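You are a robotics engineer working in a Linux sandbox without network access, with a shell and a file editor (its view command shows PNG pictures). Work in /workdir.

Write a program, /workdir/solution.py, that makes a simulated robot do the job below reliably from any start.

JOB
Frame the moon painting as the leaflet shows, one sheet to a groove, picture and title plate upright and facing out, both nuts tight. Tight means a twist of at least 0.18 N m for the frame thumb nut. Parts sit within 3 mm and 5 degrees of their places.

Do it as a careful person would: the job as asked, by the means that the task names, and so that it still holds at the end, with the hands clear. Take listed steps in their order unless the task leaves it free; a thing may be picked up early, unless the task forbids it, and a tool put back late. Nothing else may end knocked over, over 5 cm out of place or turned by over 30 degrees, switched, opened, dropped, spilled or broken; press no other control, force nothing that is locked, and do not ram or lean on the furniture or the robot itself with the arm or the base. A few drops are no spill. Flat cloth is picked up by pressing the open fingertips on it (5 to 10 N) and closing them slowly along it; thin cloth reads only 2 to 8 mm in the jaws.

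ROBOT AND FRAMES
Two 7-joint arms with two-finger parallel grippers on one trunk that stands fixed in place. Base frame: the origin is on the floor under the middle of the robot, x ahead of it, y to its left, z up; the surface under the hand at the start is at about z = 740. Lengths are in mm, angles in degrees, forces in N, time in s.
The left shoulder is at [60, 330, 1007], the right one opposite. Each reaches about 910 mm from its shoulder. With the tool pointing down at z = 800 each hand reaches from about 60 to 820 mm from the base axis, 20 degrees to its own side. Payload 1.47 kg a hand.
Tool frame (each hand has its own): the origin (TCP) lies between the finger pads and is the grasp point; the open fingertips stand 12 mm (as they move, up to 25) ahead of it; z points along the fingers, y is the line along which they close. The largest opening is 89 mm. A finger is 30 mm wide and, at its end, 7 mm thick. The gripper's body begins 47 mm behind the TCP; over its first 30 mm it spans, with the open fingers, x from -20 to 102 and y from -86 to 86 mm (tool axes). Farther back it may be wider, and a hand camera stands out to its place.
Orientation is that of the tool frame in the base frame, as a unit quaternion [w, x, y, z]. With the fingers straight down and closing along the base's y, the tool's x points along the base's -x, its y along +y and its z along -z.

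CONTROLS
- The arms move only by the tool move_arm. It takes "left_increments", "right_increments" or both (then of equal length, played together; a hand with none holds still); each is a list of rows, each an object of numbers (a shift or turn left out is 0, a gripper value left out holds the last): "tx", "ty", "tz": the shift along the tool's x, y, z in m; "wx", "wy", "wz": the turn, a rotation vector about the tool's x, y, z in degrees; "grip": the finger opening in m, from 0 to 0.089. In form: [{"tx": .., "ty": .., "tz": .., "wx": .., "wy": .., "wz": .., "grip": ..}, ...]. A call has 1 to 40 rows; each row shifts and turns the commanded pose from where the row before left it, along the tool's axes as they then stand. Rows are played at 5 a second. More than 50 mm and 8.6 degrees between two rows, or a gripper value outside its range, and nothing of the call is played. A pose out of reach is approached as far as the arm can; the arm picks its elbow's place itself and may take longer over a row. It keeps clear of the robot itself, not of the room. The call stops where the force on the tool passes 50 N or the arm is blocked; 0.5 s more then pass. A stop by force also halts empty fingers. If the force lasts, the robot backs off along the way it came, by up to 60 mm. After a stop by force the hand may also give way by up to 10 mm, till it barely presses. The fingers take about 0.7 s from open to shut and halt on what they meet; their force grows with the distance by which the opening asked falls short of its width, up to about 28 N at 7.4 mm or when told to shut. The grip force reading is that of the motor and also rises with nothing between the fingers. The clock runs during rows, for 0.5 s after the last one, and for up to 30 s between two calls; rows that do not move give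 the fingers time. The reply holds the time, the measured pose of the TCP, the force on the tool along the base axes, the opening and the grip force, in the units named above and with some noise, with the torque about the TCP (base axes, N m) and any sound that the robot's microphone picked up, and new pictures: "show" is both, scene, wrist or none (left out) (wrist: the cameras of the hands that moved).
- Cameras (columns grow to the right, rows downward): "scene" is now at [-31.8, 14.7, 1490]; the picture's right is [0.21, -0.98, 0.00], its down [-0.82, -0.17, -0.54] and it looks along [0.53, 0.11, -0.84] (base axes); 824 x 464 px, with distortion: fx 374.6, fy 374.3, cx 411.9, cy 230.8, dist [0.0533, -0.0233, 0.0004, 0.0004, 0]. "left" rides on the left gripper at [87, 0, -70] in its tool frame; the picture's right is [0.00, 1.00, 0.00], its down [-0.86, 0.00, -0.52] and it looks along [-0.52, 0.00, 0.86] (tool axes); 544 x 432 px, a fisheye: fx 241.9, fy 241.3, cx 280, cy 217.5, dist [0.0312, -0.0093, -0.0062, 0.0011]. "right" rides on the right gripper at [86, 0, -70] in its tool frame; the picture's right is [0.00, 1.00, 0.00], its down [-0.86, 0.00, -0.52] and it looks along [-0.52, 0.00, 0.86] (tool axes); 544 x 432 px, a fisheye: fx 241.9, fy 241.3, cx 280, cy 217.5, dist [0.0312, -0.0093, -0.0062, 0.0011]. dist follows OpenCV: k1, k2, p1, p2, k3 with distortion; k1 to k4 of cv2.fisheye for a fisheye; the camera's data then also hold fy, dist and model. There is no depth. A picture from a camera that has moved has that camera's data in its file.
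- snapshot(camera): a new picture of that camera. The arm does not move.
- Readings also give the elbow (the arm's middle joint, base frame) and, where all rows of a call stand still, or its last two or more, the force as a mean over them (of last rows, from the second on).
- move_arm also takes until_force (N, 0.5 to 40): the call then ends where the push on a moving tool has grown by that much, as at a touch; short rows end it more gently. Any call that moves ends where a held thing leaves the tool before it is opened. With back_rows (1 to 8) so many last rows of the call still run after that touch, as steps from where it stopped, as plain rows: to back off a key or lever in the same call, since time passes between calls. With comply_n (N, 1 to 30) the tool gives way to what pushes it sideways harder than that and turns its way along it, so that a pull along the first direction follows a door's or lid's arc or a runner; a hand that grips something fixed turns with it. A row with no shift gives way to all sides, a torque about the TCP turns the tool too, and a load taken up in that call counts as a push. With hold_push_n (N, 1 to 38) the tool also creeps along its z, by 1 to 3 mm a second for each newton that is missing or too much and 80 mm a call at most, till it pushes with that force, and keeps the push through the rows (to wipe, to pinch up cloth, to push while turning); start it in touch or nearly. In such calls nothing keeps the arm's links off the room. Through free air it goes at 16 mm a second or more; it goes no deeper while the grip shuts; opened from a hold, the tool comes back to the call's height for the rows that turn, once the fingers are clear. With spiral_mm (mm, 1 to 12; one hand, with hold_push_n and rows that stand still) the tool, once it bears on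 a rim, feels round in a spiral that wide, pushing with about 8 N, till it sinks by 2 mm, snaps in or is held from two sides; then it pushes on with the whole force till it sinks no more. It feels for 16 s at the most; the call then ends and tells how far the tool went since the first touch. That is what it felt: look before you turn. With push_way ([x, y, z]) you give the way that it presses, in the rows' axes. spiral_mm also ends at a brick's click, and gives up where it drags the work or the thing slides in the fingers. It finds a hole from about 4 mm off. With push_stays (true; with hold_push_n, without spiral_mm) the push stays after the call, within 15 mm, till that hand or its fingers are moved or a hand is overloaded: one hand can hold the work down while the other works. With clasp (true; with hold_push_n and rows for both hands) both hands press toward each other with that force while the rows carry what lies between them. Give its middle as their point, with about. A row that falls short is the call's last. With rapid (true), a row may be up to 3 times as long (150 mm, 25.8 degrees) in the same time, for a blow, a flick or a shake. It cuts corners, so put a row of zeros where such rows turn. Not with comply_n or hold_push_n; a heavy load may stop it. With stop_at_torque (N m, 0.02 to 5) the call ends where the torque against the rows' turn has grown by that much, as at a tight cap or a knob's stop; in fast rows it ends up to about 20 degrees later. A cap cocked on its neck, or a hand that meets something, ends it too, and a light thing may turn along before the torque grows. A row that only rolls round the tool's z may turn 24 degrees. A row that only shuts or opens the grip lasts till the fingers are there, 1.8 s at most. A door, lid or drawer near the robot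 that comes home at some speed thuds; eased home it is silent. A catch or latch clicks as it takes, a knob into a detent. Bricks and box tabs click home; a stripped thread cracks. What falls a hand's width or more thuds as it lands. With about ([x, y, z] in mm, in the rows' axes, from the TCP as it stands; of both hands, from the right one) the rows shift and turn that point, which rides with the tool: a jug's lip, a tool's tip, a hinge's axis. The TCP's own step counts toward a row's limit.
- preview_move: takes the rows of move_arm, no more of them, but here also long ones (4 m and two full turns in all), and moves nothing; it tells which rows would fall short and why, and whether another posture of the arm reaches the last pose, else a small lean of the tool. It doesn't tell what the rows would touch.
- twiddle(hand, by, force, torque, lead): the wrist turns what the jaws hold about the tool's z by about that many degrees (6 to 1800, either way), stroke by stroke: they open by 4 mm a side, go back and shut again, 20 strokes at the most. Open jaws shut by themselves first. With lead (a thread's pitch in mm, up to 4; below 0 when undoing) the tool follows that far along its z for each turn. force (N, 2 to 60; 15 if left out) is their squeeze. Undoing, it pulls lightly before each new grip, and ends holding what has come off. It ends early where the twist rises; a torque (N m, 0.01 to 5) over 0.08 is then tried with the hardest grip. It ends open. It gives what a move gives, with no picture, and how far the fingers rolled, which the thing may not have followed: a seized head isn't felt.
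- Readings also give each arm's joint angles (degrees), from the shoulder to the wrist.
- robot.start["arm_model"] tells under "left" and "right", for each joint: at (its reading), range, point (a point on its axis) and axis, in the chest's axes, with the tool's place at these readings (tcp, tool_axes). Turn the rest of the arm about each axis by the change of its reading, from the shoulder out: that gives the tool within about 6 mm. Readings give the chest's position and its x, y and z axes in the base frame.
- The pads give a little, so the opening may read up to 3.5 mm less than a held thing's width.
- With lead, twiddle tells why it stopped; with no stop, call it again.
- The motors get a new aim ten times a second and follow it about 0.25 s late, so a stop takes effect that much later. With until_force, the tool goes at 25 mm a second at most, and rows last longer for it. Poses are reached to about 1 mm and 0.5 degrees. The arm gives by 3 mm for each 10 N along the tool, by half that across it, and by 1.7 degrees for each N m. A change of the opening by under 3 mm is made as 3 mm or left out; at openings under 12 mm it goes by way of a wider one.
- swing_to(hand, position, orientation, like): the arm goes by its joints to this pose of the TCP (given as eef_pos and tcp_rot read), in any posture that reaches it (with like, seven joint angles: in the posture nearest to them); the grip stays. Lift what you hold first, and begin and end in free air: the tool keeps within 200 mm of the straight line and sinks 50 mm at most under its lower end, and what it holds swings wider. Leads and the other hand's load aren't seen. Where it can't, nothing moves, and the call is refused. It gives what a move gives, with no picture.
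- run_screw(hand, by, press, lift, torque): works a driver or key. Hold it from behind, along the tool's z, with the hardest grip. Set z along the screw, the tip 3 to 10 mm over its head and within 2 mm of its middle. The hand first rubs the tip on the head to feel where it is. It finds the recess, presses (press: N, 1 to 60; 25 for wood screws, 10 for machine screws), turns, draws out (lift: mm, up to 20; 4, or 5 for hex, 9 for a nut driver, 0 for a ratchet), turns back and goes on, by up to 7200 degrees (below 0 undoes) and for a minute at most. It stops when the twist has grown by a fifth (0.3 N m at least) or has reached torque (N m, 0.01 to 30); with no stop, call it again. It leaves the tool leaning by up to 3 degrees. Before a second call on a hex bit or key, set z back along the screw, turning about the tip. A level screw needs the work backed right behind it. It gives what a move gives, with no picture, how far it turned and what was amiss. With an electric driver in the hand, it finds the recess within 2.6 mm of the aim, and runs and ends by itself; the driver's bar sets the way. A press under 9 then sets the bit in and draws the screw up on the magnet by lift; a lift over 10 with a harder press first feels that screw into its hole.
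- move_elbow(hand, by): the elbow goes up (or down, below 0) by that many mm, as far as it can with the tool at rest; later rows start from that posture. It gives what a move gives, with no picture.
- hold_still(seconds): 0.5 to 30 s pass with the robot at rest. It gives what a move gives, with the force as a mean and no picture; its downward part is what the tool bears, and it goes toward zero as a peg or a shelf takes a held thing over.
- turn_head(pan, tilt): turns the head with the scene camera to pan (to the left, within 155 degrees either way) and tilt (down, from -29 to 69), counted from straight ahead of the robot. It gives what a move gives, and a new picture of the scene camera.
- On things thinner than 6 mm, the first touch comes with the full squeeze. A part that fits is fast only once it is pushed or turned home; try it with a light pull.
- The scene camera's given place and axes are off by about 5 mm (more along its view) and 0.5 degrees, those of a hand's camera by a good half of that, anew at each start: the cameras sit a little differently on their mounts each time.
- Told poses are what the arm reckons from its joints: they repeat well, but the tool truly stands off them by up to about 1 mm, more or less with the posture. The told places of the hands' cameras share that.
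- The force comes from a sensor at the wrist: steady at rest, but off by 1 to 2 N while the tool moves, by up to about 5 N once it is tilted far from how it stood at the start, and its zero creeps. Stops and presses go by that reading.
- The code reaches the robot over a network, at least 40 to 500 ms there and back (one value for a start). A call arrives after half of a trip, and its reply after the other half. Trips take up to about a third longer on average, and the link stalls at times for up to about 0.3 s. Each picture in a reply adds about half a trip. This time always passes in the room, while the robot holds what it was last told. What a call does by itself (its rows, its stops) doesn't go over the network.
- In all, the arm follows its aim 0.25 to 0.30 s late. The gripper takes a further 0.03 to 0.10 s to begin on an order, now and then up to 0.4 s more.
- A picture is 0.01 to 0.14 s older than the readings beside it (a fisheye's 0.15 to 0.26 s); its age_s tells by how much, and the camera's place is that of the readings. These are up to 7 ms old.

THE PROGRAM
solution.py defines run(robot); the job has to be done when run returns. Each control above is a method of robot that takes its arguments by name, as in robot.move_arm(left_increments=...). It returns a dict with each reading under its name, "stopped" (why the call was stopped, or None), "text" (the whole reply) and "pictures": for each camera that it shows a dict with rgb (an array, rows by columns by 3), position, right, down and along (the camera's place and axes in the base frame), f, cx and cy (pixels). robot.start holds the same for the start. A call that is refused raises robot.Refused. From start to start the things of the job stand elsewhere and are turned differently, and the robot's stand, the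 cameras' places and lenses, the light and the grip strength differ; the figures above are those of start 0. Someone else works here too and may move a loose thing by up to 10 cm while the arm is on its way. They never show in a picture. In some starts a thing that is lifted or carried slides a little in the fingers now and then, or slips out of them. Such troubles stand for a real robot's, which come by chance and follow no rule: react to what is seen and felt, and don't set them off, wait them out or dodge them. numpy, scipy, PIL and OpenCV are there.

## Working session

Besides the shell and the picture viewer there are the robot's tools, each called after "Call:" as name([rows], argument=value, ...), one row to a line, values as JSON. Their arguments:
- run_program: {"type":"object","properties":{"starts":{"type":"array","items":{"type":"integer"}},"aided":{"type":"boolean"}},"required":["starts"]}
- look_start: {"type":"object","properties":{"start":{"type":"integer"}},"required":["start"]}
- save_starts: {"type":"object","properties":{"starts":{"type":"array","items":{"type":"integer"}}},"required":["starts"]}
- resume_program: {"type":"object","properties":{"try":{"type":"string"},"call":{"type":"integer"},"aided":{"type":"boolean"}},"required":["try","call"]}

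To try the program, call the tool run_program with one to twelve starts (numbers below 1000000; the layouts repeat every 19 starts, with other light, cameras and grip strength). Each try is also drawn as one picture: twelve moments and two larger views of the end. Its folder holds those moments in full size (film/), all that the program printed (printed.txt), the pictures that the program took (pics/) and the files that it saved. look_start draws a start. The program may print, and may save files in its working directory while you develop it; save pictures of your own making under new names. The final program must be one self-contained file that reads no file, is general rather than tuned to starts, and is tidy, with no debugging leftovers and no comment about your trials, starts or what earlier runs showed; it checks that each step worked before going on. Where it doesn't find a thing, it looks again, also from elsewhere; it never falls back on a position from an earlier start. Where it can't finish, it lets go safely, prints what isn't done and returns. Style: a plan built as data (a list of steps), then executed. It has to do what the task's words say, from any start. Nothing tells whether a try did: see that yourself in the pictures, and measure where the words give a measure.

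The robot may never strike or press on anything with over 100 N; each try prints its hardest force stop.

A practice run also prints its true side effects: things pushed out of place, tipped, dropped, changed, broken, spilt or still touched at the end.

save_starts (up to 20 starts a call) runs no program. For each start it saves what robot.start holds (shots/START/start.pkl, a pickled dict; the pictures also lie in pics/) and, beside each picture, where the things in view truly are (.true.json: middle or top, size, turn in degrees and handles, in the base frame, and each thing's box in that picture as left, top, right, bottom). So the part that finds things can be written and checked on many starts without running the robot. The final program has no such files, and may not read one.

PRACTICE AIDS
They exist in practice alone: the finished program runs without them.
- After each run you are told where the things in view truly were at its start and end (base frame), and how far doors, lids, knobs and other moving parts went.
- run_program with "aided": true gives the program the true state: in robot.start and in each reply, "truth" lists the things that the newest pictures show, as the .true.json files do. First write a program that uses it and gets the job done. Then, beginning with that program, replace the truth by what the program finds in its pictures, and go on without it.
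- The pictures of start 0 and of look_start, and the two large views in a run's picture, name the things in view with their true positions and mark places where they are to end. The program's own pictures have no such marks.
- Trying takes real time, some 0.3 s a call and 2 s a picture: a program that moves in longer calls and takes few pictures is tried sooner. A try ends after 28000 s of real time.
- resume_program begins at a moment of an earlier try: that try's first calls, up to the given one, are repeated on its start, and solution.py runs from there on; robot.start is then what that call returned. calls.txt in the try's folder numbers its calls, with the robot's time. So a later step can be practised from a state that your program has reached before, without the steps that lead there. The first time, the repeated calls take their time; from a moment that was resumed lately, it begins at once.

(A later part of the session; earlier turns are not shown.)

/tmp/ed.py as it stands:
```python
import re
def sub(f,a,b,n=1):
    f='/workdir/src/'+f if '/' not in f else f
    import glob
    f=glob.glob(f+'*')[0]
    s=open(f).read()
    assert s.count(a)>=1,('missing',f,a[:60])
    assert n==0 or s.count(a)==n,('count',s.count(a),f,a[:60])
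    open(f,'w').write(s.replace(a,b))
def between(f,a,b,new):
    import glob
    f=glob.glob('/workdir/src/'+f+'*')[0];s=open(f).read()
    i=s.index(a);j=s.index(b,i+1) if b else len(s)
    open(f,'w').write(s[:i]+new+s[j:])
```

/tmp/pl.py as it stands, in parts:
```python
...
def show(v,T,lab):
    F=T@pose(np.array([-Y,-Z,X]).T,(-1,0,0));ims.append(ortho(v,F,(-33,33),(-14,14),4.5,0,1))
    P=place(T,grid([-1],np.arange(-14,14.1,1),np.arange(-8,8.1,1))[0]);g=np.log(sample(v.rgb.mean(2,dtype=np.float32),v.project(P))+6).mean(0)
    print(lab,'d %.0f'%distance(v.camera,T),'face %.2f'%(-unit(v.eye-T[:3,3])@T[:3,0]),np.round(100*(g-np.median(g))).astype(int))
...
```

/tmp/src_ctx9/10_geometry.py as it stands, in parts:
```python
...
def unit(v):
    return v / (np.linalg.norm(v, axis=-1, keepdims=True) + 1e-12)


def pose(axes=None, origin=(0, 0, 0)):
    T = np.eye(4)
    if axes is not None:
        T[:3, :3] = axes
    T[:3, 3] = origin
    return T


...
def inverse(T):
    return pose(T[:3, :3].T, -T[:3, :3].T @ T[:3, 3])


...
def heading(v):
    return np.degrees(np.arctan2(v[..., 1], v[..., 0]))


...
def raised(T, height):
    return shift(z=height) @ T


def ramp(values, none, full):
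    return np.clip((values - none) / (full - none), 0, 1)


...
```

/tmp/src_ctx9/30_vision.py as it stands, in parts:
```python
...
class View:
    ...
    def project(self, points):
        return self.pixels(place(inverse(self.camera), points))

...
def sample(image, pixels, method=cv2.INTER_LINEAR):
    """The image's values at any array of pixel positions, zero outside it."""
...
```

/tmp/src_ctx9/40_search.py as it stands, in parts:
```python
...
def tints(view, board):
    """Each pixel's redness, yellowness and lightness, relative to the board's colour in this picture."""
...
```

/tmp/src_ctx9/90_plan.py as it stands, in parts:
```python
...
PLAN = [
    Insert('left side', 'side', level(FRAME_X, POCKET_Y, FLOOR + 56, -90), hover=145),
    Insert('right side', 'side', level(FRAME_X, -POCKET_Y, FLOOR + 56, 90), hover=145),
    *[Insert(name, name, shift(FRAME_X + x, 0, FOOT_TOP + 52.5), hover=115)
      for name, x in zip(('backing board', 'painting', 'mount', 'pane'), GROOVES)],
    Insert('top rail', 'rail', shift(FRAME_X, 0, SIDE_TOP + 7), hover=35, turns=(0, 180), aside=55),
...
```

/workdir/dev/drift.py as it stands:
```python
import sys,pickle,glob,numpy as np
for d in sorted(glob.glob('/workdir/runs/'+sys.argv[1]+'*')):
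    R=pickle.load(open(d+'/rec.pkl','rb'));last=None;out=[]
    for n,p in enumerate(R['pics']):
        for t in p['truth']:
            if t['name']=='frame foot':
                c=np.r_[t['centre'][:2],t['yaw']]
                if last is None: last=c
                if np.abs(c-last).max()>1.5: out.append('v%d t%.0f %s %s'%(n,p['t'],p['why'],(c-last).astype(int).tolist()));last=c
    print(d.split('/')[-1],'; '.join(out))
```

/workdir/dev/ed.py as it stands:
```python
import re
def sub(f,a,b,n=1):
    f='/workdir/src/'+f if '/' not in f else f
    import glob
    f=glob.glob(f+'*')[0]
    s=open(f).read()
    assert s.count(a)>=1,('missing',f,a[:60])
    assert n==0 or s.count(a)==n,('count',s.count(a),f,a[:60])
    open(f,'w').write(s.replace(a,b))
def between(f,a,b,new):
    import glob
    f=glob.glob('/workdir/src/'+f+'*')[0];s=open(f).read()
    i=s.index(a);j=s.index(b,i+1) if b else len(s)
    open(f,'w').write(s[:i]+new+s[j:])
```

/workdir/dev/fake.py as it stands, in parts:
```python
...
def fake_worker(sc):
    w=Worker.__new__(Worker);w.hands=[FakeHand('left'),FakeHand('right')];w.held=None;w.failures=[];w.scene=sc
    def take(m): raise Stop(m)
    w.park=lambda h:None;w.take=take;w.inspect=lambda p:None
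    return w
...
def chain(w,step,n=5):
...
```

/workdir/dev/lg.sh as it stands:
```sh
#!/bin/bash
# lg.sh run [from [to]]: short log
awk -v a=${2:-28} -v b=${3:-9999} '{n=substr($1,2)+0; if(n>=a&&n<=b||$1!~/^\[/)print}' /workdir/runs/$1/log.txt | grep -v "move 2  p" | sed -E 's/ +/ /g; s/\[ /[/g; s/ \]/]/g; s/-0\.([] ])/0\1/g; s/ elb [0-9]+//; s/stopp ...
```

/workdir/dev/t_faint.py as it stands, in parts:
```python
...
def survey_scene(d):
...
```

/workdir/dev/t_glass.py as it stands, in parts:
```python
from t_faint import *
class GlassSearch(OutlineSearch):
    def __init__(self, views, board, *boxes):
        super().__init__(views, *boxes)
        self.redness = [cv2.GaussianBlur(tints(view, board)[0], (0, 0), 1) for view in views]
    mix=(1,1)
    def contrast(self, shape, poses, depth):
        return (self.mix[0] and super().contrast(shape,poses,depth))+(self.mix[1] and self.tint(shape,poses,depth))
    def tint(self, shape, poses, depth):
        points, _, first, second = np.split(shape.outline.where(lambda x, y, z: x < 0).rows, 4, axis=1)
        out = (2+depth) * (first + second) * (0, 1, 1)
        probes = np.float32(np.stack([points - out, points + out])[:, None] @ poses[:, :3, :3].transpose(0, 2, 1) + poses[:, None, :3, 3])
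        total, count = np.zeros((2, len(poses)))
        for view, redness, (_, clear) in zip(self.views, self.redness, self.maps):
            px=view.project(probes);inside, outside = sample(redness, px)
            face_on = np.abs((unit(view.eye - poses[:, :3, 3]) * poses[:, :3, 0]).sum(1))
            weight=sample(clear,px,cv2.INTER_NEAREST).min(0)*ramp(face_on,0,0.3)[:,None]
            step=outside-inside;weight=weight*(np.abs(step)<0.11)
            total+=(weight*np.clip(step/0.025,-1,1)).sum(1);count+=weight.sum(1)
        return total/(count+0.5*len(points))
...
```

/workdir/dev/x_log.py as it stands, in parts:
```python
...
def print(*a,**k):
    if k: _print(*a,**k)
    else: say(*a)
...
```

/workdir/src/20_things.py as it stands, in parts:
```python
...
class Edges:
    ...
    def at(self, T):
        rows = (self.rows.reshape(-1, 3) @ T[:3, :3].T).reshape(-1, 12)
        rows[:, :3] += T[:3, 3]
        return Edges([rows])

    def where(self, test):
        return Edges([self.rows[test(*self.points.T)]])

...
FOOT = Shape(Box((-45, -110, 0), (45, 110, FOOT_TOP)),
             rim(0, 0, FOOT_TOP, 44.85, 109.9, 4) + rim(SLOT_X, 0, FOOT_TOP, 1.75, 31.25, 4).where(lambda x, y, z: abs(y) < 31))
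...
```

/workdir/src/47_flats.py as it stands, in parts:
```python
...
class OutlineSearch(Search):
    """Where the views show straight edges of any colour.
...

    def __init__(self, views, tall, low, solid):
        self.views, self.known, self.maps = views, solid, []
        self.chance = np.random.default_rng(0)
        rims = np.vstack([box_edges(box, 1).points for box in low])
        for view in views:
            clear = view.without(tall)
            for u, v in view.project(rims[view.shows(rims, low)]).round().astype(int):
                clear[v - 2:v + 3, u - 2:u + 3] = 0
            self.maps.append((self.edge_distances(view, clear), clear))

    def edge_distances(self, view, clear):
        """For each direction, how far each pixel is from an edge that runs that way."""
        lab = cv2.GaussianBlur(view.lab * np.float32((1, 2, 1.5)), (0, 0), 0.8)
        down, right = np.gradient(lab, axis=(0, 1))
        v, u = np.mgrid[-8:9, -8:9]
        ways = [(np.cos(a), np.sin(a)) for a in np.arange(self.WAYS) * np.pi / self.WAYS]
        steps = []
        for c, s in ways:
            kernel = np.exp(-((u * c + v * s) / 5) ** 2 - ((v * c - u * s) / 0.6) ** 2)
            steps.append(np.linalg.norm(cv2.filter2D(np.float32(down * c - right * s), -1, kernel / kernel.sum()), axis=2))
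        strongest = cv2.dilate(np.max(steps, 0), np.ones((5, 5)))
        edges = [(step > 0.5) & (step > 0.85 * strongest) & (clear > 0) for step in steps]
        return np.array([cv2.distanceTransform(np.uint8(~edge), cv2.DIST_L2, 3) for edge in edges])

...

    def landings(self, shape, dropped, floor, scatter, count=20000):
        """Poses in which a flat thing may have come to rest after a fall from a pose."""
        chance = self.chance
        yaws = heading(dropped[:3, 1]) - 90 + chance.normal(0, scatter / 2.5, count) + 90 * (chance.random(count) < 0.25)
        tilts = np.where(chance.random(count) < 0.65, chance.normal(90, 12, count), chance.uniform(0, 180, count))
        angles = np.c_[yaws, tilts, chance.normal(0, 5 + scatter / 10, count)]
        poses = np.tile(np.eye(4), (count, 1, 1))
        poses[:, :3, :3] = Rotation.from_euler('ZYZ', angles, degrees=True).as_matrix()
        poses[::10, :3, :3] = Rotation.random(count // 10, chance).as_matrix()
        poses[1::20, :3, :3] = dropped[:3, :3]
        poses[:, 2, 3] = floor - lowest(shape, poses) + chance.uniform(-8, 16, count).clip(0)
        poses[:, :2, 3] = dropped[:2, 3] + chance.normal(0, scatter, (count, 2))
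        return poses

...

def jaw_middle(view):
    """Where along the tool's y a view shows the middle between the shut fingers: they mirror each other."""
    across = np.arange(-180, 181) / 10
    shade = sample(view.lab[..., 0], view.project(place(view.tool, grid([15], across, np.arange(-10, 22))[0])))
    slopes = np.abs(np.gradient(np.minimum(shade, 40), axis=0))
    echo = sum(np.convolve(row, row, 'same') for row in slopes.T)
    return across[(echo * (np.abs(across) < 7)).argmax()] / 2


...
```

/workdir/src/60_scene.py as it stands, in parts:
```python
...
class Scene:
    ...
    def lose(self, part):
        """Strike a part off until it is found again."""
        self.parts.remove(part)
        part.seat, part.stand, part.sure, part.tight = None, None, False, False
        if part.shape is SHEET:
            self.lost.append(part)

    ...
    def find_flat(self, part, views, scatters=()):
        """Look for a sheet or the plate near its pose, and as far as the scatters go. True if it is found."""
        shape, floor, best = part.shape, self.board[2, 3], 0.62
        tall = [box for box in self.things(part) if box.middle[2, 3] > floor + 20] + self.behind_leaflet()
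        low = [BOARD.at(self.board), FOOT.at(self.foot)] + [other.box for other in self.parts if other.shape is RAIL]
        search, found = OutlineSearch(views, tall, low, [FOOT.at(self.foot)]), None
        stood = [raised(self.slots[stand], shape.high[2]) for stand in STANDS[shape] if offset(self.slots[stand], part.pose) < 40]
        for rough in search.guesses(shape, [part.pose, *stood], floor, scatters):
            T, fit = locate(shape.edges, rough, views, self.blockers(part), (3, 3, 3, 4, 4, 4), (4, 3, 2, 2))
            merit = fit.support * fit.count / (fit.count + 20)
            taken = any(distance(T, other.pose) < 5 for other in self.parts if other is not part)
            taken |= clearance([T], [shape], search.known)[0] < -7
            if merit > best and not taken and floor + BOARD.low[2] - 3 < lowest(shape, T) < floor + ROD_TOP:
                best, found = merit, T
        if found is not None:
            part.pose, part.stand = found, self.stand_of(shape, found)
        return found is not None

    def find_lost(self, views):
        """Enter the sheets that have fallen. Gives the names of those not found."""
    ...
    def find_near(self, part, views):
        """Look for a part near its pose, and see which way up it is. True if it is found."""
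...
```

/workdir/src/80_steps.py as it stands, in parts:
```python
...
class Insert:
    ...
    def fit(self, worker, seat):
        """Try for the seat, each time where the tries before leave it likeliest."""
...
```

```bash
cd /workdir; cat > /tmp/e6.py <<'EOF'
exec(open('/workdir/dev/ed.py').read())
sub('47','''    def __init__(self, views, tall, low, solid):
        self.views, self.known, self.maps = views, solid, []
''','''    def __init__(self, views, board, tall, low, solid):
        self.views, self.board, self.known, self.maps = views, board, solid, []
''')
sub('47','self.maps.append((self.edge_distances(view, clear), clear))','self.maps.append((self.features(view, clear), clear))')
sub('47','def edge_distances(self, view, clear):','def features(self, view, clear):')
between('47','    def contrast(self, shape, poses, depth):','    def landings','''    def probes(self, points, along, out, depth):
        return points, points + along

    def evidence(self, distances, pixels, depth):
        """How near each point of a rim is to an edge that runs its way."""
        here, ahead = pixels
        way = np.round(heading(ahead - here) * self.WAYS / 180).astype(int) % self.WAYS
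        u, v = np.moveaxis(np.clip(here.round().astype(int), 0, np.array(distances.shape[:0:-1]) - 1), 2, 0)
        return ramp(distances[way, v, u], 1.5 * depth, 0)

    def contrast(self, shape, poses, depth):
        """For each pose of a flat shape, the share of its rim that the views show."""
        points, along, first, second = np.split(shape.outline.where(lambda x, y, z: x < 0).rows, 4, axis=1)
        probes = np.stack(self.probes(points, along, (first + second) * (0, 1, 1), depth))
        probes = np.float32(probes[:, None] @ poses[:, :3, :3].transpose(0, 2, 1) + poses[:, None, :3, 3])
        total, count = np.zeros((2, len(poses)))
        for view, (features, clear) in zip(self.views, self.maps):
            pixels = view.project(probes)
            face_on = np.abs((unit(view.eye - poses[:, :3, 3]) * poses[:, :3, 0]).sum(1))
            weight = sample(clear, pixels, cv2.INTER_NEAREST).min(0) * ramp(face_on, 0, 0.3)[:, None]
            total += (weight * self.evidence(features, pixels, depth)).sum(1)
            count += weight.sum(1)
        return total / (count + 0.5 * len(points))

''')
sub('47','''def jaw_middle(''','''class GlassSearch(OutlineSearch):
    """The pane's edges are faint, but what is seen through it is a little less red than what is beside it."""

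    def features(self, view, clear):
        return cv2.GaussianBlur(tints(view, self.board)[0], (0, 0), 1)

    def probes(self, points, along, out, depth):
        return points - (2 + depth) * out, points + (2 + depth) * out

    def evidence(self, redness, pixels, depth):
        inside, outside = sample(redness, pixels)
        return np.clip((outside - inside) / 0.025, -1, 1) * (np.abs(outside - inside) < 0.11)


def jaw_middle(''')
sub('60','''        search, found = OutlineSearch(views, tall, low, [FOOT.at(self.foot)]), None
''','''        glass, found = part.name == 'pane', None
        search = (GlassSearch if glass else OutlineSearch)(views, self.board, tall, low, [FOOT.at(self.foot)])
''')
sub('60','''            merit = fit.support * fit.count / (fit.count + 20)
''','''            merit = fit.support * fit.count / (fit.count + 20)
            if glass:
                merit += search.contrast(shape, T[None], 2.5)[0] - 0.08
''')
EOF
python3 /tmp/e6.py; cd dev; cat > t_glass2.py <<'EOF'
from t_faint import *
for d in sys.argv[1:]:
    R,V,sc=survey_scene(d);part=next(p for p in sc.parts if p.name=='pane');G=part.pose;part.left_at=raised(G,30);close=None;C=G[:3,3];t0=time.time()
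    if d.startswith('037'):
        aft=[r for r in R['rec'] if r['who']=='after'][0];V=R['V'][aft['views'][0]:aft['views'][0]+12];part.left_at=[r for r in R['rec'] if r['who']=='drop'][0]['T'];close=[r for r in R['rec'] if r['who']=='close'][0]
        C=np.array(close['truth']['centre'])
    sc.lose(part);miss=sc.find_lost(V);o='%s err %.1f %s %.0fs'%(miss,np.linalg.norm(part.pose[:3,3]-C),'stand'*bool(part.stand),time.time()-t0)
    if close and not miss:
        ok=sc.find_near(part,[R['V'][n] for n in close['views']]);o+=' close %s %.1f'%(ok,np.linalg.norm(part.pose[:3,3]-C))
        sc.parts=[p for p in sc.parts if p.name!='painting']
        w=fake_worker(sc);part.sure=True;ms,ok=chain(w,next(q for q in PLAN if q.title=='pane'));o+=' %s %s'%(ok,' | '.join(ms[:len(ms)-ok]))
    else:
        # is an empty stand taken for a pane?
        R,V,sc=survey_scene(d);V=[R['V'][n] for n,p in enumerate(R['pics']) if p['why']=='look_round'][12:]
        seated=[v for v in V if not any('pane' in t['name'] and np.linalg.norm(C-t['centre'])<150 for t in v.truth)][-12:]
        if len(seated)==12:
            part=next(p for p in sc.parts if p.name=='pane');sc.parts=[part];part.left_at=raised(G,30);sc.lose(part);o+=' EMPTY missing=%s %s'%(sc.find_lost(seated),(inverse(sc.board)@part.pose)[:3,3])
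    print(d,o,flush=True)
EOF
(python3 t_glass2.py 037_start{38,39,40,42,43,44} 033_start39 033_start53 034_start54 036_start55 036_start56 > /tmp/f1.txt 2>&1 & python3 t_glass2.py 037_start{45,46,47,50,51,53} 035_start48 036_start59 036_start64 036_start61 036_start63 > /tmp/f2.txt 2>&1; wait); cat /tmp/f1.txt /tmp/f2.txt | sort | cut -c1-220
```

```text
033_start39 [] err 2.2 stand 5s EMPTY missing=['pane'] [  62.49 -290.76   86.85]
033_start53 [] err 0.5 stand 5s
034_start54 [] err 2.8 stand 5s
035_start48 [] err 0.8 stand 5s
036_start55 [] err 2.2 stand 8s EMPTY missing=['pane'] [  62.59 -289.93   87.01]
036_start56 [] err 0.8 stand 6s EMPTY missing=['pane'] [  63.07 -289.17   86.09]
036_start59 [] err 2.3 stand 6s
036_start61 [] err 2.0 stand 5s EMPTY missing=['pane'] [  62.67 -289.79   86.79]
036_start63 [] err 3.0 stand 6s EMPTY missing=[] [ -77.68 -458.2    20.21]
036_start64 [] err 2.5 stand 6s EMPTY missing=['pane'] [  62.28 -289.27   87.02]
037_start38 [] err 1.5  5s close True 1.7 True r w2 op23 c4.6 lean 40>0 sp365 roll 108>-67 to [-40, -290, 56] t0
037_start39 [] err 1.7  6s close True 1.1 True 
037_start40 [] err 1.6  5s close True 1.3 True r w2 op23 c4.6 lean 40>0 sp338 roll -68>-69 to [-40, -290, 56] t0
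037_start42 [] err 1.4  5s close True 1.4 True r w2 op23 c4.6 lean 40>0 sp325 roll -65>-66 to [-40, -290, 56] t0
037_start43 [] err 1.6  5s close True 1.5 True r w2 op23 c4.6 lean 40>0 sp342 roll 107>-68 to [-40, -290, 56] t0
037_start44 [] err 2.5  5s close True 2.2 True r w2 op23 c4.6 lean 39>0 sp255 roll -64>-64 to [-40, -290, 56] t0
037_start45 [] err 1.3  5s close True 1.7 True r w2 op23 c4.6 lean 40>0 sp238 roll -60>-55 to [-40, -290, 56] t0
037_start46 [] err 1.8  5s close True 1.2 True r w2 op23 c4.6 lean 39>0 sp345 roll -55>-55 to [-40, -290, 56] t0
037_start47 [] err 1.7  4s close True 1.8 True 
037_start50 [] err 1.5  6s close True 0.5 True r w2 op23 c5.5 lean 50>0 sp328 roll -53>-48 to [-40, -290, 56] t0
037_start51 [] err 2.0  5s close True 1.6 True r w2 op23 c4.6 lean 39>0 sp335 roll -52>-53 to [-40, -290, 56] t0
037_start53 [] err 3.7  6s close True 2.3 True r w2 op23 c4.6 lean 40>0 sp318 roll 106>-70 to [-40, -290, 56] t0
```

```bash
cd /workdir/dev; for s in 55 61 63 64; do echo == $s; grep -B4 -A9 "SAY right nut: the nut is not" ../runs/036_start$s/log.txt | grep "TAKE\|NEAR\|FOUND\|sight\|SAY" | sed 's/  */ /g' | cut -c1-170; done; echo == 60;  W=190 ./lg.sh 036_start60 55 175 | grep -v "held v\|foot/" | head -30
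```

```text
== 55
[216] TAKE nut left lean 0>0 slant 0 op 46 w 26 cost 0.0 at [ -59.9 -174.7 7. ] tilt 0 to [ 35.1 -82.6 155.5] t0 cpu 40
[218] sight NUT v [55] sup 0.70 n 74 d [-0.3 1. -0. ] 0.0 err [-1.1 -0.6 0.2] tilt 0.0/0
[221] sight NUT v [56] sup 0.01 n 74 d [-0.2 -0.3 -0. ] 0.0 
[221] SAY right nut: the nut is not where it was; looking again.
[248] FOUND [('nut', [26.0, -139.0, 7.0], 0, True)] missing []
[249] TAKE nut left lean 15>15 slant 0 op 46 w 26 cost 0.7 at [ 25.6 -138.6 6.9] tilt 0 to [ 35.3 -83.1 155.1] t0 cpu 43
[252] sight NUT v [69] sup 0.80 n 74 d [-0. 0.9 0.2] 0.0 err [-0.6 -1. 0.2] tilt 0.0/0
[255] sight NUT v [70] sup 0.77 n 74 d [-0.3 1.5 0.3] 0.0 err [-0.9 0.7 0.3] tilt 0.0/0
== 61
[206] sight NUT v [53] sup 0.68 n 74 d [ 1. -0.6 -0.5] 0.2 err [ 0.7 -2.3 1.6] tilt 19.4/0
[209] sight NUT v [54] sup 0.48 n 74 d [-0.1 -0. 0.3] 0.3 err [ 0.7 -2.4 2.3] tilt 19.1/0
[209] SAY right nut: the nut is not where it was; looking again.
[238] FOUND [('nut', [-173.0, -140.0, -5.0], 0, False)] missing []
[254] NEAR nut True v [67, 68, 69, 70] at [-172.6 -139.7 -4.6] tilt 0 err [-0.8 -1.3 -0.4] /0
== 63
[348] TAKE nut left lean 6>15 slant 0 op 46 w 26 cost 1.4 at [169.5 -54.5 -0.5] tilt 51 to [-90. 150. 9.6] t30 cpu 110
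[350] sight NUT v [87] sup 0.46 n 58 d [-0.8 -0.4 -0.4] 0.1 err [0. 0.4 0.6] tilt 51.1/42
[350] SAY right nut: the nut is not where it was; looking again.
[377] FOUND [('nut', [169.0, -55.0, -2.0], 42, False)] missing []
[390] NEAR nut True v [100, 101, 102, 103] at [169.9 -54.7 -1.9] tilt 44 err [ 1.2 0.5 -0.4] /42
== 64
[222] TAKE nut left lean 0>0 slant 0 op 46 w 26 cost 0.0 at [ 23.9 -201.7 7.1] tilt 0 to [ 37.2 -82.6 155.3] t0 cpu 69
[224] sight NUT v [58] sup 0.01 n 74 d [-0. -0.1 -0. ] 0.0 
[224] SAY right nut: the nut is not where it was; looking again.
[251] FOUND [('nut', [3.0, -253.0, 7.0], 0, True)] missing []
[252] TAKE nut left lean 0>0 slant 0 op 46 w 26 cost 0.0 at [ 2.6 -253.2 7.2] tilt 0 to [ 38.9 -82.4 155.2] t0 cpu 73
[255] sight NUT v [71] sup 0.91 n 74 d [-0.3 -0.1 0. ] 0.0 err [ 0.6 0.1 -1. ] tilt 0.0/0
[258] sight NUT v [72] sup 0.77 n 74 d [-1.1 0.3 -0.2] 0.0 err [-0.5 0.4 -1.1] tilt 0.0/0
== 60
[55] sight SIDE v [17] sup 0.95 n 122 d [0. 0.2 0.6] 0.2 err [0. 0.8 0.7] tilt 0.1/0
[58] t181 l move 15 p [473. 111.3 1056.] F [0.1 -0.2 -0.1] T [0.02, 0.01, -0.01] op 0.0 row 13: the held thing left the tool 
[58] SAY right side: it slipped out of the left hand; looking again.
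[84] FOUND [('rail', [-85.0, -0.0, 7.0], 0, True), ('side', [23.0, -114.0, 57.0], 19, False), ('nut', [-59.0, 145.0, 7.0], 0, True), ('nut', [-151.0, -110.0, 7.0], 0, True)] missing []
[98] NEAR side True v [30, 31, 32, 33] at [22.3 -117. 45.3] tilt 19 err [-1. -3.5 -11.7] /19
[98] TAKE side right lean 26>45 slant 0 op 60 w 36 cost 0.0 at [22.3 -117. 45.3] tilt 19 to [37.9 -81.7 71.8] t0 cpu 46
[101] sight SIDE v [34] sup 0.77 n 104 d [-0.5 -0.7 0.4] 0.7 err [-1.5 -4.2 -11.3] tilt 19.4/19
[103] t311 r move 13 until_=5 p [462.6 90.3 844.1] F [-0.5 0.6 0.] T [-0.07, -0.07, -0.04] op 60.0 
[104] sight SIDE v [35] sup 0.44 n 41 d [-0.2 -0.9 0.5] 1.7 err [-1.7 -5.1 -10.8] tilt 17.7/19
[104] SAY right side: the side is not where it was; looking again.
[132] FOUND [('rail', [-85.0, -0.0, 7.0], 0, True), ('side', [23.0, -114.0, 57.0], 19, False), ('nut', [-59.0, 145.0, 7.0], 0, True), ('nut', [-151.0, -110.0, 7.0], 0, True)] missing []
[134] t406 r swin 0 like=[37.1, -7.0, -7.7, 113.3, -1.0, 73.6, -97.48955292199916] p [279.9 -569.6 1096.9] F [-0.5 0.5 -0.3] T [-0.09, -0.07, -0.02] op 88.7 
[145] t438 l swin 0 like=[60.3, -31.1, -32.5, 117.4, -16.1, 89.6, -97.48955292199916] p [279.6 569.9 1096.9] F [-0.3 -0.1 -0.1] T [0.0, -0.04, 0.01] op 88.7 
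[148] NEAR side True v [48, 49, 50, 51] at [22.9 -112.9 57.6] tilt 19 err [-0.3 0.6 0.5] /19
[149] TAKE side left lean 11>30 slant 0 op 60 w 36 cost 0.7 at [22.9 -112.9 57.6] tilt 19 to [38. -81.7 71.8] t0 cpu 61
[152] sight SIDE v [52] sup 0.96 n 121 d [0.1 0.2 -0.2] 0.8 err [-0.2 0.8 0.3] tilt 19.4/19
[154] t468 l move 11 until_=5 p [463.5 97.5 866.5] F [-0.2 -0.4 -0.3] T [0.06, -0.03, 0.01] op 59.7 
[155] sight SIDE v [53] sup 0.92 n 105 d [-0.1 -0.3 0.9] 0.3 err [-0.3 0.4 1.3] tilt 19.6/19
[159] t476 l move 3 until_=4 p [478.9 109.3 1024.1] F [-0.1 -0.5 -1.1] T [0.09, -0.02, 0.0] op 36.0 
[161] t479 l move 40 until_=3.5 p [477.3 109.8 1007.4] F [0.2 -0.5 -0.2] T [0.08, -0.04, 0.0] op 36.0 row 8: TOUCH 
[162] t480 l move 3 hold_p=8.0 p [477.6 109.5 1007.3] F [-1.5 0.3 9.2] T [0.26, 0.14, 0.01] op 36.0 
[163] t490 l move 3 hold_p=6.0 spiral=2.5 p [477.2 110.7 932.3] F [0.6 0.1 -0.5] T [0.16, 0.09, 0.0] op 36.0 
[164] t494 l move 19 until_=10 p [478.9 109.1 880.7] F [-2.1 3.7 6.1] T [0.07, 0.04, 0.01] op 36.0 
[164] LOWER side True aim [0. 0] at [2.2 -1.2 0.7] turn [-0.3 -0.2 0.]
[167] shows_seated SIDE v [55] sup 0.92 n 99 d [0.4 1.5 0.3] 0.1 err [-0.6 1. 0.4] tilt 0.0/0
[167] TAKE backing board left lean 0>0 slant 0 op 28 w 2 cost 0.0 at [57.2 290.5 56.3] tilt 3 to [48.3 -0.1 74.1] t0 cpu 61
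[172] stand backing board [56, 57] sup [0.99, 0.44, 0.37] d [-1.2 -0.5 0.4] err [-0.2 -0.9 0.7] tilt 4.7/5
[174] t515 l move 7 until_=5 p [504.3 492.9 874.8] F [0.2 -0.1 -0.3] T [0.01, 0.02, 0.03] op 27.5 
```

```bash
cd /workdir/dev; python3 drift.py 036 | cut -c1-200; python3 t_sheetstat2.py | tail -18 | cut -c1-200; grep -h END ../runs/036*/log.txt; for s in 55 56 57 58 59 60 61 62 63 64 65 66; do echo -n "$s: "; grep "LOWER\|TAKE" ../runs/036_start$s/log.txt | awk '/TAKE/{printf " %s:", substr($3,1,4)} /LOWER/{printf "%s", ($0~/True/)?"+":"-"}'; echo; done
```

```text
036_start55 v46 t477 line_up [-3, -1, 0]; v54 t694 confirm [1, 2, 0]
036_start56 v19 t211 confirm [4, -1, -1]; v44 t433 line_up [0, 3, 0]
036_start57 v67 t1175 confirm [0, 3, 0]
036_start58 v19 t213 confirm [2, 0, 1]; v117 t1390 confirm [1, -2, -1]
036_start59 
036_start60 
036_start61 v50 t874 confirm [1, 3, -1]; v78 t1221 confirm [-2, -2, -1]
036_start62 v115 t1279 confirm [1, 2, 0]; v124 t1530 confirm [-3, -2, -2]
036_start63 v74 t720 confirm [2, 0, 1]; v84 t1136 confirm [1, 3, -1]; v117 t1778 confirm [0, -1, -2]
036_start64 
036_start65 v33 t600 confirm [2, 1, 1]
036_start66 v43 t463 line_up [1, 5, 0]
037_start50 paneL -0.0/0.0/0.1
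037_start51 paneL -0.3/0.1/-0.1
037_start53 paneR 1.0/-0.0/0.1
backing board l 207 ok 104 first ok 74/106
  at-aim (failed) first [ 0.5 -0.1] later [ 0.3 -0.2] sd [0.4 0.4]
  at of successes [-0.2 -0.1] [0.6 0.7]
backing board r 44 ok 15 first ok 7/16
  at-aim (failed) first [-0.1  0.2] later [0.2 0.3] sd [0.4 0.6]
  at of successes [0.2 0.7] [0.7 0.6]
nut l 105 ok 50 first ok 30/50
  at-aim (failed) first [ 0.4 -0.2] later [ 0.5 -0.2] sd [0.4 0.4]
  at of successes [-0.1  0.2] [0.9 0.8]
nut r 9 ok 6 first ok 4/6
  at-aim (failed) first [0.5 0.3] later [0.8 0. ] sd [0.4 0.2]
  at of successes [-0.3  0.2] [1.  0.8]
plate r 57 ok 26 first ok 19/26
  at-aim (failed) first [ 0.6 -0.1] later [0.2 0. ] sd [0.5 0.6]
  at of successes [ 0.2 -0.3] [0.4 0.9]
[327] END real 1577 cpu 49 pics 87
[290] END real 1518 cpu 60 pics 77
[345] END real 2397 cpu 48 pics 85
[473] END real 2065 cpu 85 pics 129
[1015] END real 3406 cpu 744 pics 423
[396] END real 1678 cpu 77 pics 108
[330] END real 2199 cpu 55 pics 89
[557] END real 2281 cpu 78 pics 133
[506] END real 3289 cpu 165 pics 130
[332] END real 1880 cpu 79 pics 89
[334] END real 2316 cpu 94 pics 77
[246] END real 1395 cpu 45 pics 61
55:  side:-+ side:+ back:+ pain:+ moun:+ pane:+ rail:--+ nut:+ nut: nut:----+ plat:+
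56:  side:+ side:+ back:+ pain:+ moun:+ pane:+ rail:+ nut:--+ nut: nut:+ plat:+
57:  side:+ side: side:+ back:+ pain:-+ moun:+ pane:-+ rail:-+ nut:+ nut:+ plat:+
58:  side:+ side:+ back:+ pain:+ moun: moun: moun: moun:+ pane:-----+ rail: rail:+ nut:+ nut:-----+ plat:+
59:  side: side:+ side: side:+ back:+ pain:+ moun:+ pane:
60:  side:+ side: side: side:+ back:+ pain:------+ moun:+ pane:+ rail:-+ nut:-+ nut:---+ plat:+
61:  side:+ side:+ back:+ pain:+ moun:+ pane:+ rail:+ nut:+ nut: nut:---+ plat:+
62:  side:+ side:+ back:+ pain:--+ moun:------------ moun:------------ moun:+ pane:---+ rail:+ nut:+ nut:--+ plat:+
63:  side:+ side:+ back:--+ pain:+ moun: moun: moun:---------+ pane:+ rail:+ nut:+ nut: nut: nut:-+ plat:+
64:  side:+ side: side:+ back:+ pain:+ moun:-+ pane:+ rail:+ nut:+ nut: nut:+ plat:+
65:  side:+ side: side:---+ back:-+ pain:+ moun:-+ pane:+ rail:-+ nut:+ nut:+ plat:+
66:  side:+ side:+ back:+ pain:+ moun:+ pane:+ rail:+ nut:-+ nut:+ plat:+
```

```bash
cd /workdir; ls runs/036_start56 runs/036_start56/film; python3 -c "
import cv2;print(cv2.imread('runs/036_start56/film.png').shape)"
```

```text
runs/036_start56:
all.txt
calls.txt
film
film.png
log.txt
pics
printed.txt
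rec.pkl
solution.py

runs/036_start56/film:
00_0s.png
01_23s.png
02_59s.png
03_108s.png
04_136s.png
05_209s.png
06_259s.png
07_360s.png
08_446s.png
09_653s.png
10_949s.png
11_1040s.png
(1000, 1280, 3)
```

View /workdir/runs/036_start56/film.png

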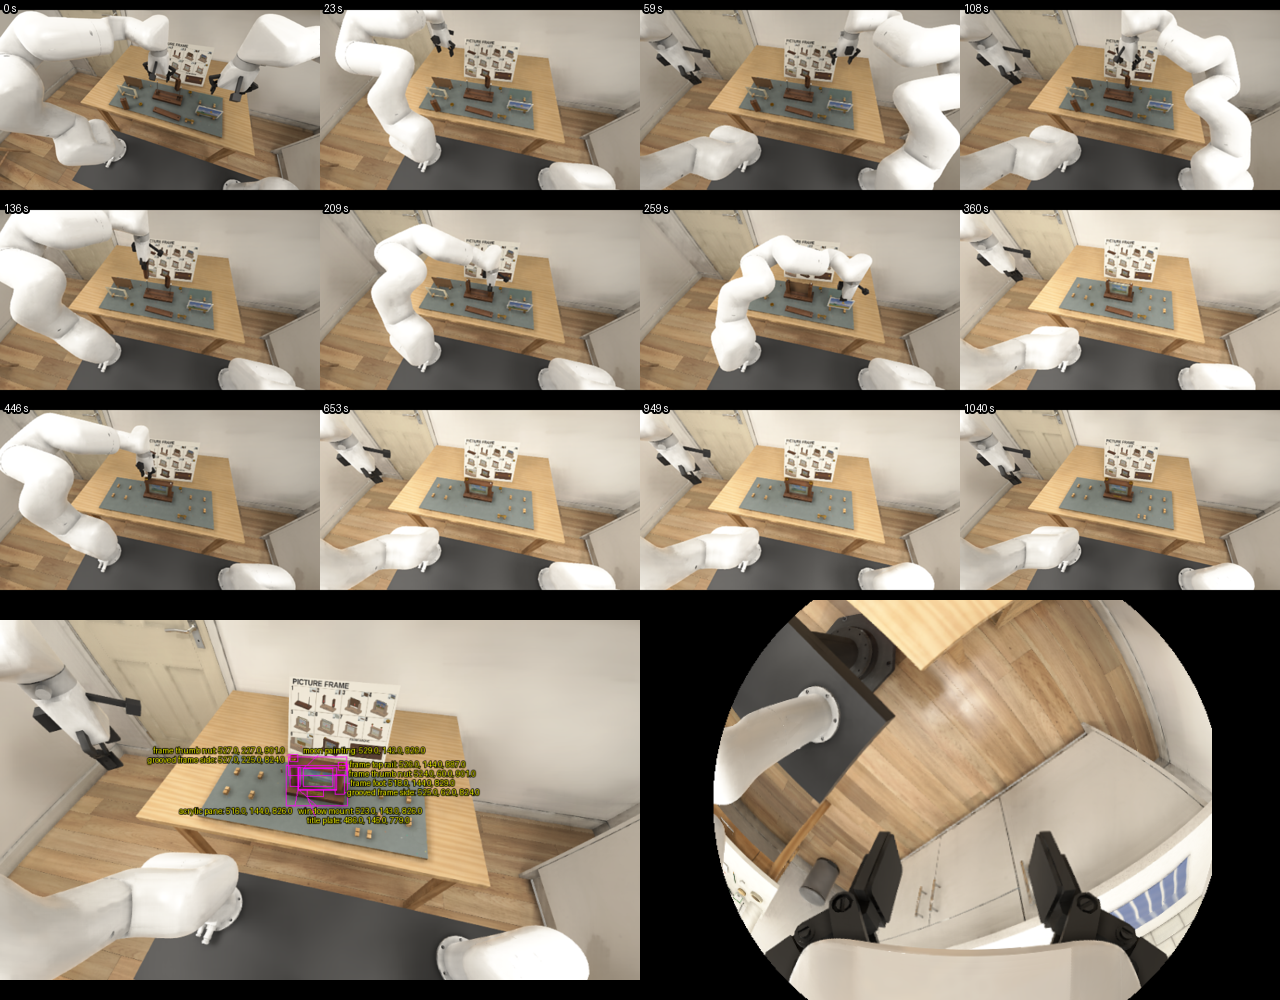

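```bash
cd /workdir && ls src dev && wc -l src/* && cat dev/build.sh && cp -r src /tmp/src_ctx10
```

```text
dev:
build.sh
cal1.pkl
cal1.py
cal2.py
drift.py
dv.py
e1.py
e2.py
e3.py
e4.py
ed.py
fake.py
fing.py
geo.py
gt_0.pkl
gt_23.pkl
lg.sh
lib0.py
mont.py
scene_19.pkl
scene_20.pkl
scene_21.pkl
scene_23.pkl
scene_24.pkl
scene_25.pkl
scene_26.pkl
scene_27.pkl
scene_30.pkl
scene_33.pkl
scene_34.pkl
scene_35.pkl
t_aims.py
t_board.py
t_cal.py
t_cal2.py
t_col.py
t_faint.py
t_fallen.py
t_flats.py
t_glass.py
t_glass2.py
t_held.py
t_inner.py
t_leaf.py
t_maps.py
t_model.py
t_names.py
t_nut.py
t_pane.py
t_pane2.py
t_parts.py
t_plan.py
t_plate.py
t_scene.py
t_search.py
t_sheetstat.py
t_sheetstat2.py
t_side.py
t_tint.py
v1.py
x_drop.py
x_log.py
x_noise.py
x_phys.py
x_phys2.py
x_phys3.py
x_probe.py
x_slip.py
x_steps.py
x_survey.py
xlib.py

src:
00_head.py
10_geometry.py
20_things.py
25_gripper.py
30_vision.py
35_board.py
40_search.py
45_parts.py
47_flats.py
50_hand.py
55_grasps.py
60_scene.py
70_job.py
80_steps.py
90_plan.py
    10 src/00_head.py
   168 src/10_geometry.py
   150 src/20_things.py
    31 src/25_gripper.py
   153 src/30_vision.py
    53 src/35_board.py
   112 src/40_search.py
    87 src/45_parts.py
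   145 src/47_flats.py
   239 src/50_hand.py
   113 src/55_grasps.py
   290 src/60_scene.py
   412 src/70_job.py
   205 src/80_steps.py
    46 src/90_plan.py
  2214 total
#!/bin/bash
# build.sh [extra files]: concatenate the sources into solution.py
cd /workdir; cat src/*.py "$@" > solution.py; python3 -m py_compile solution.py && wc -l solution.py
```

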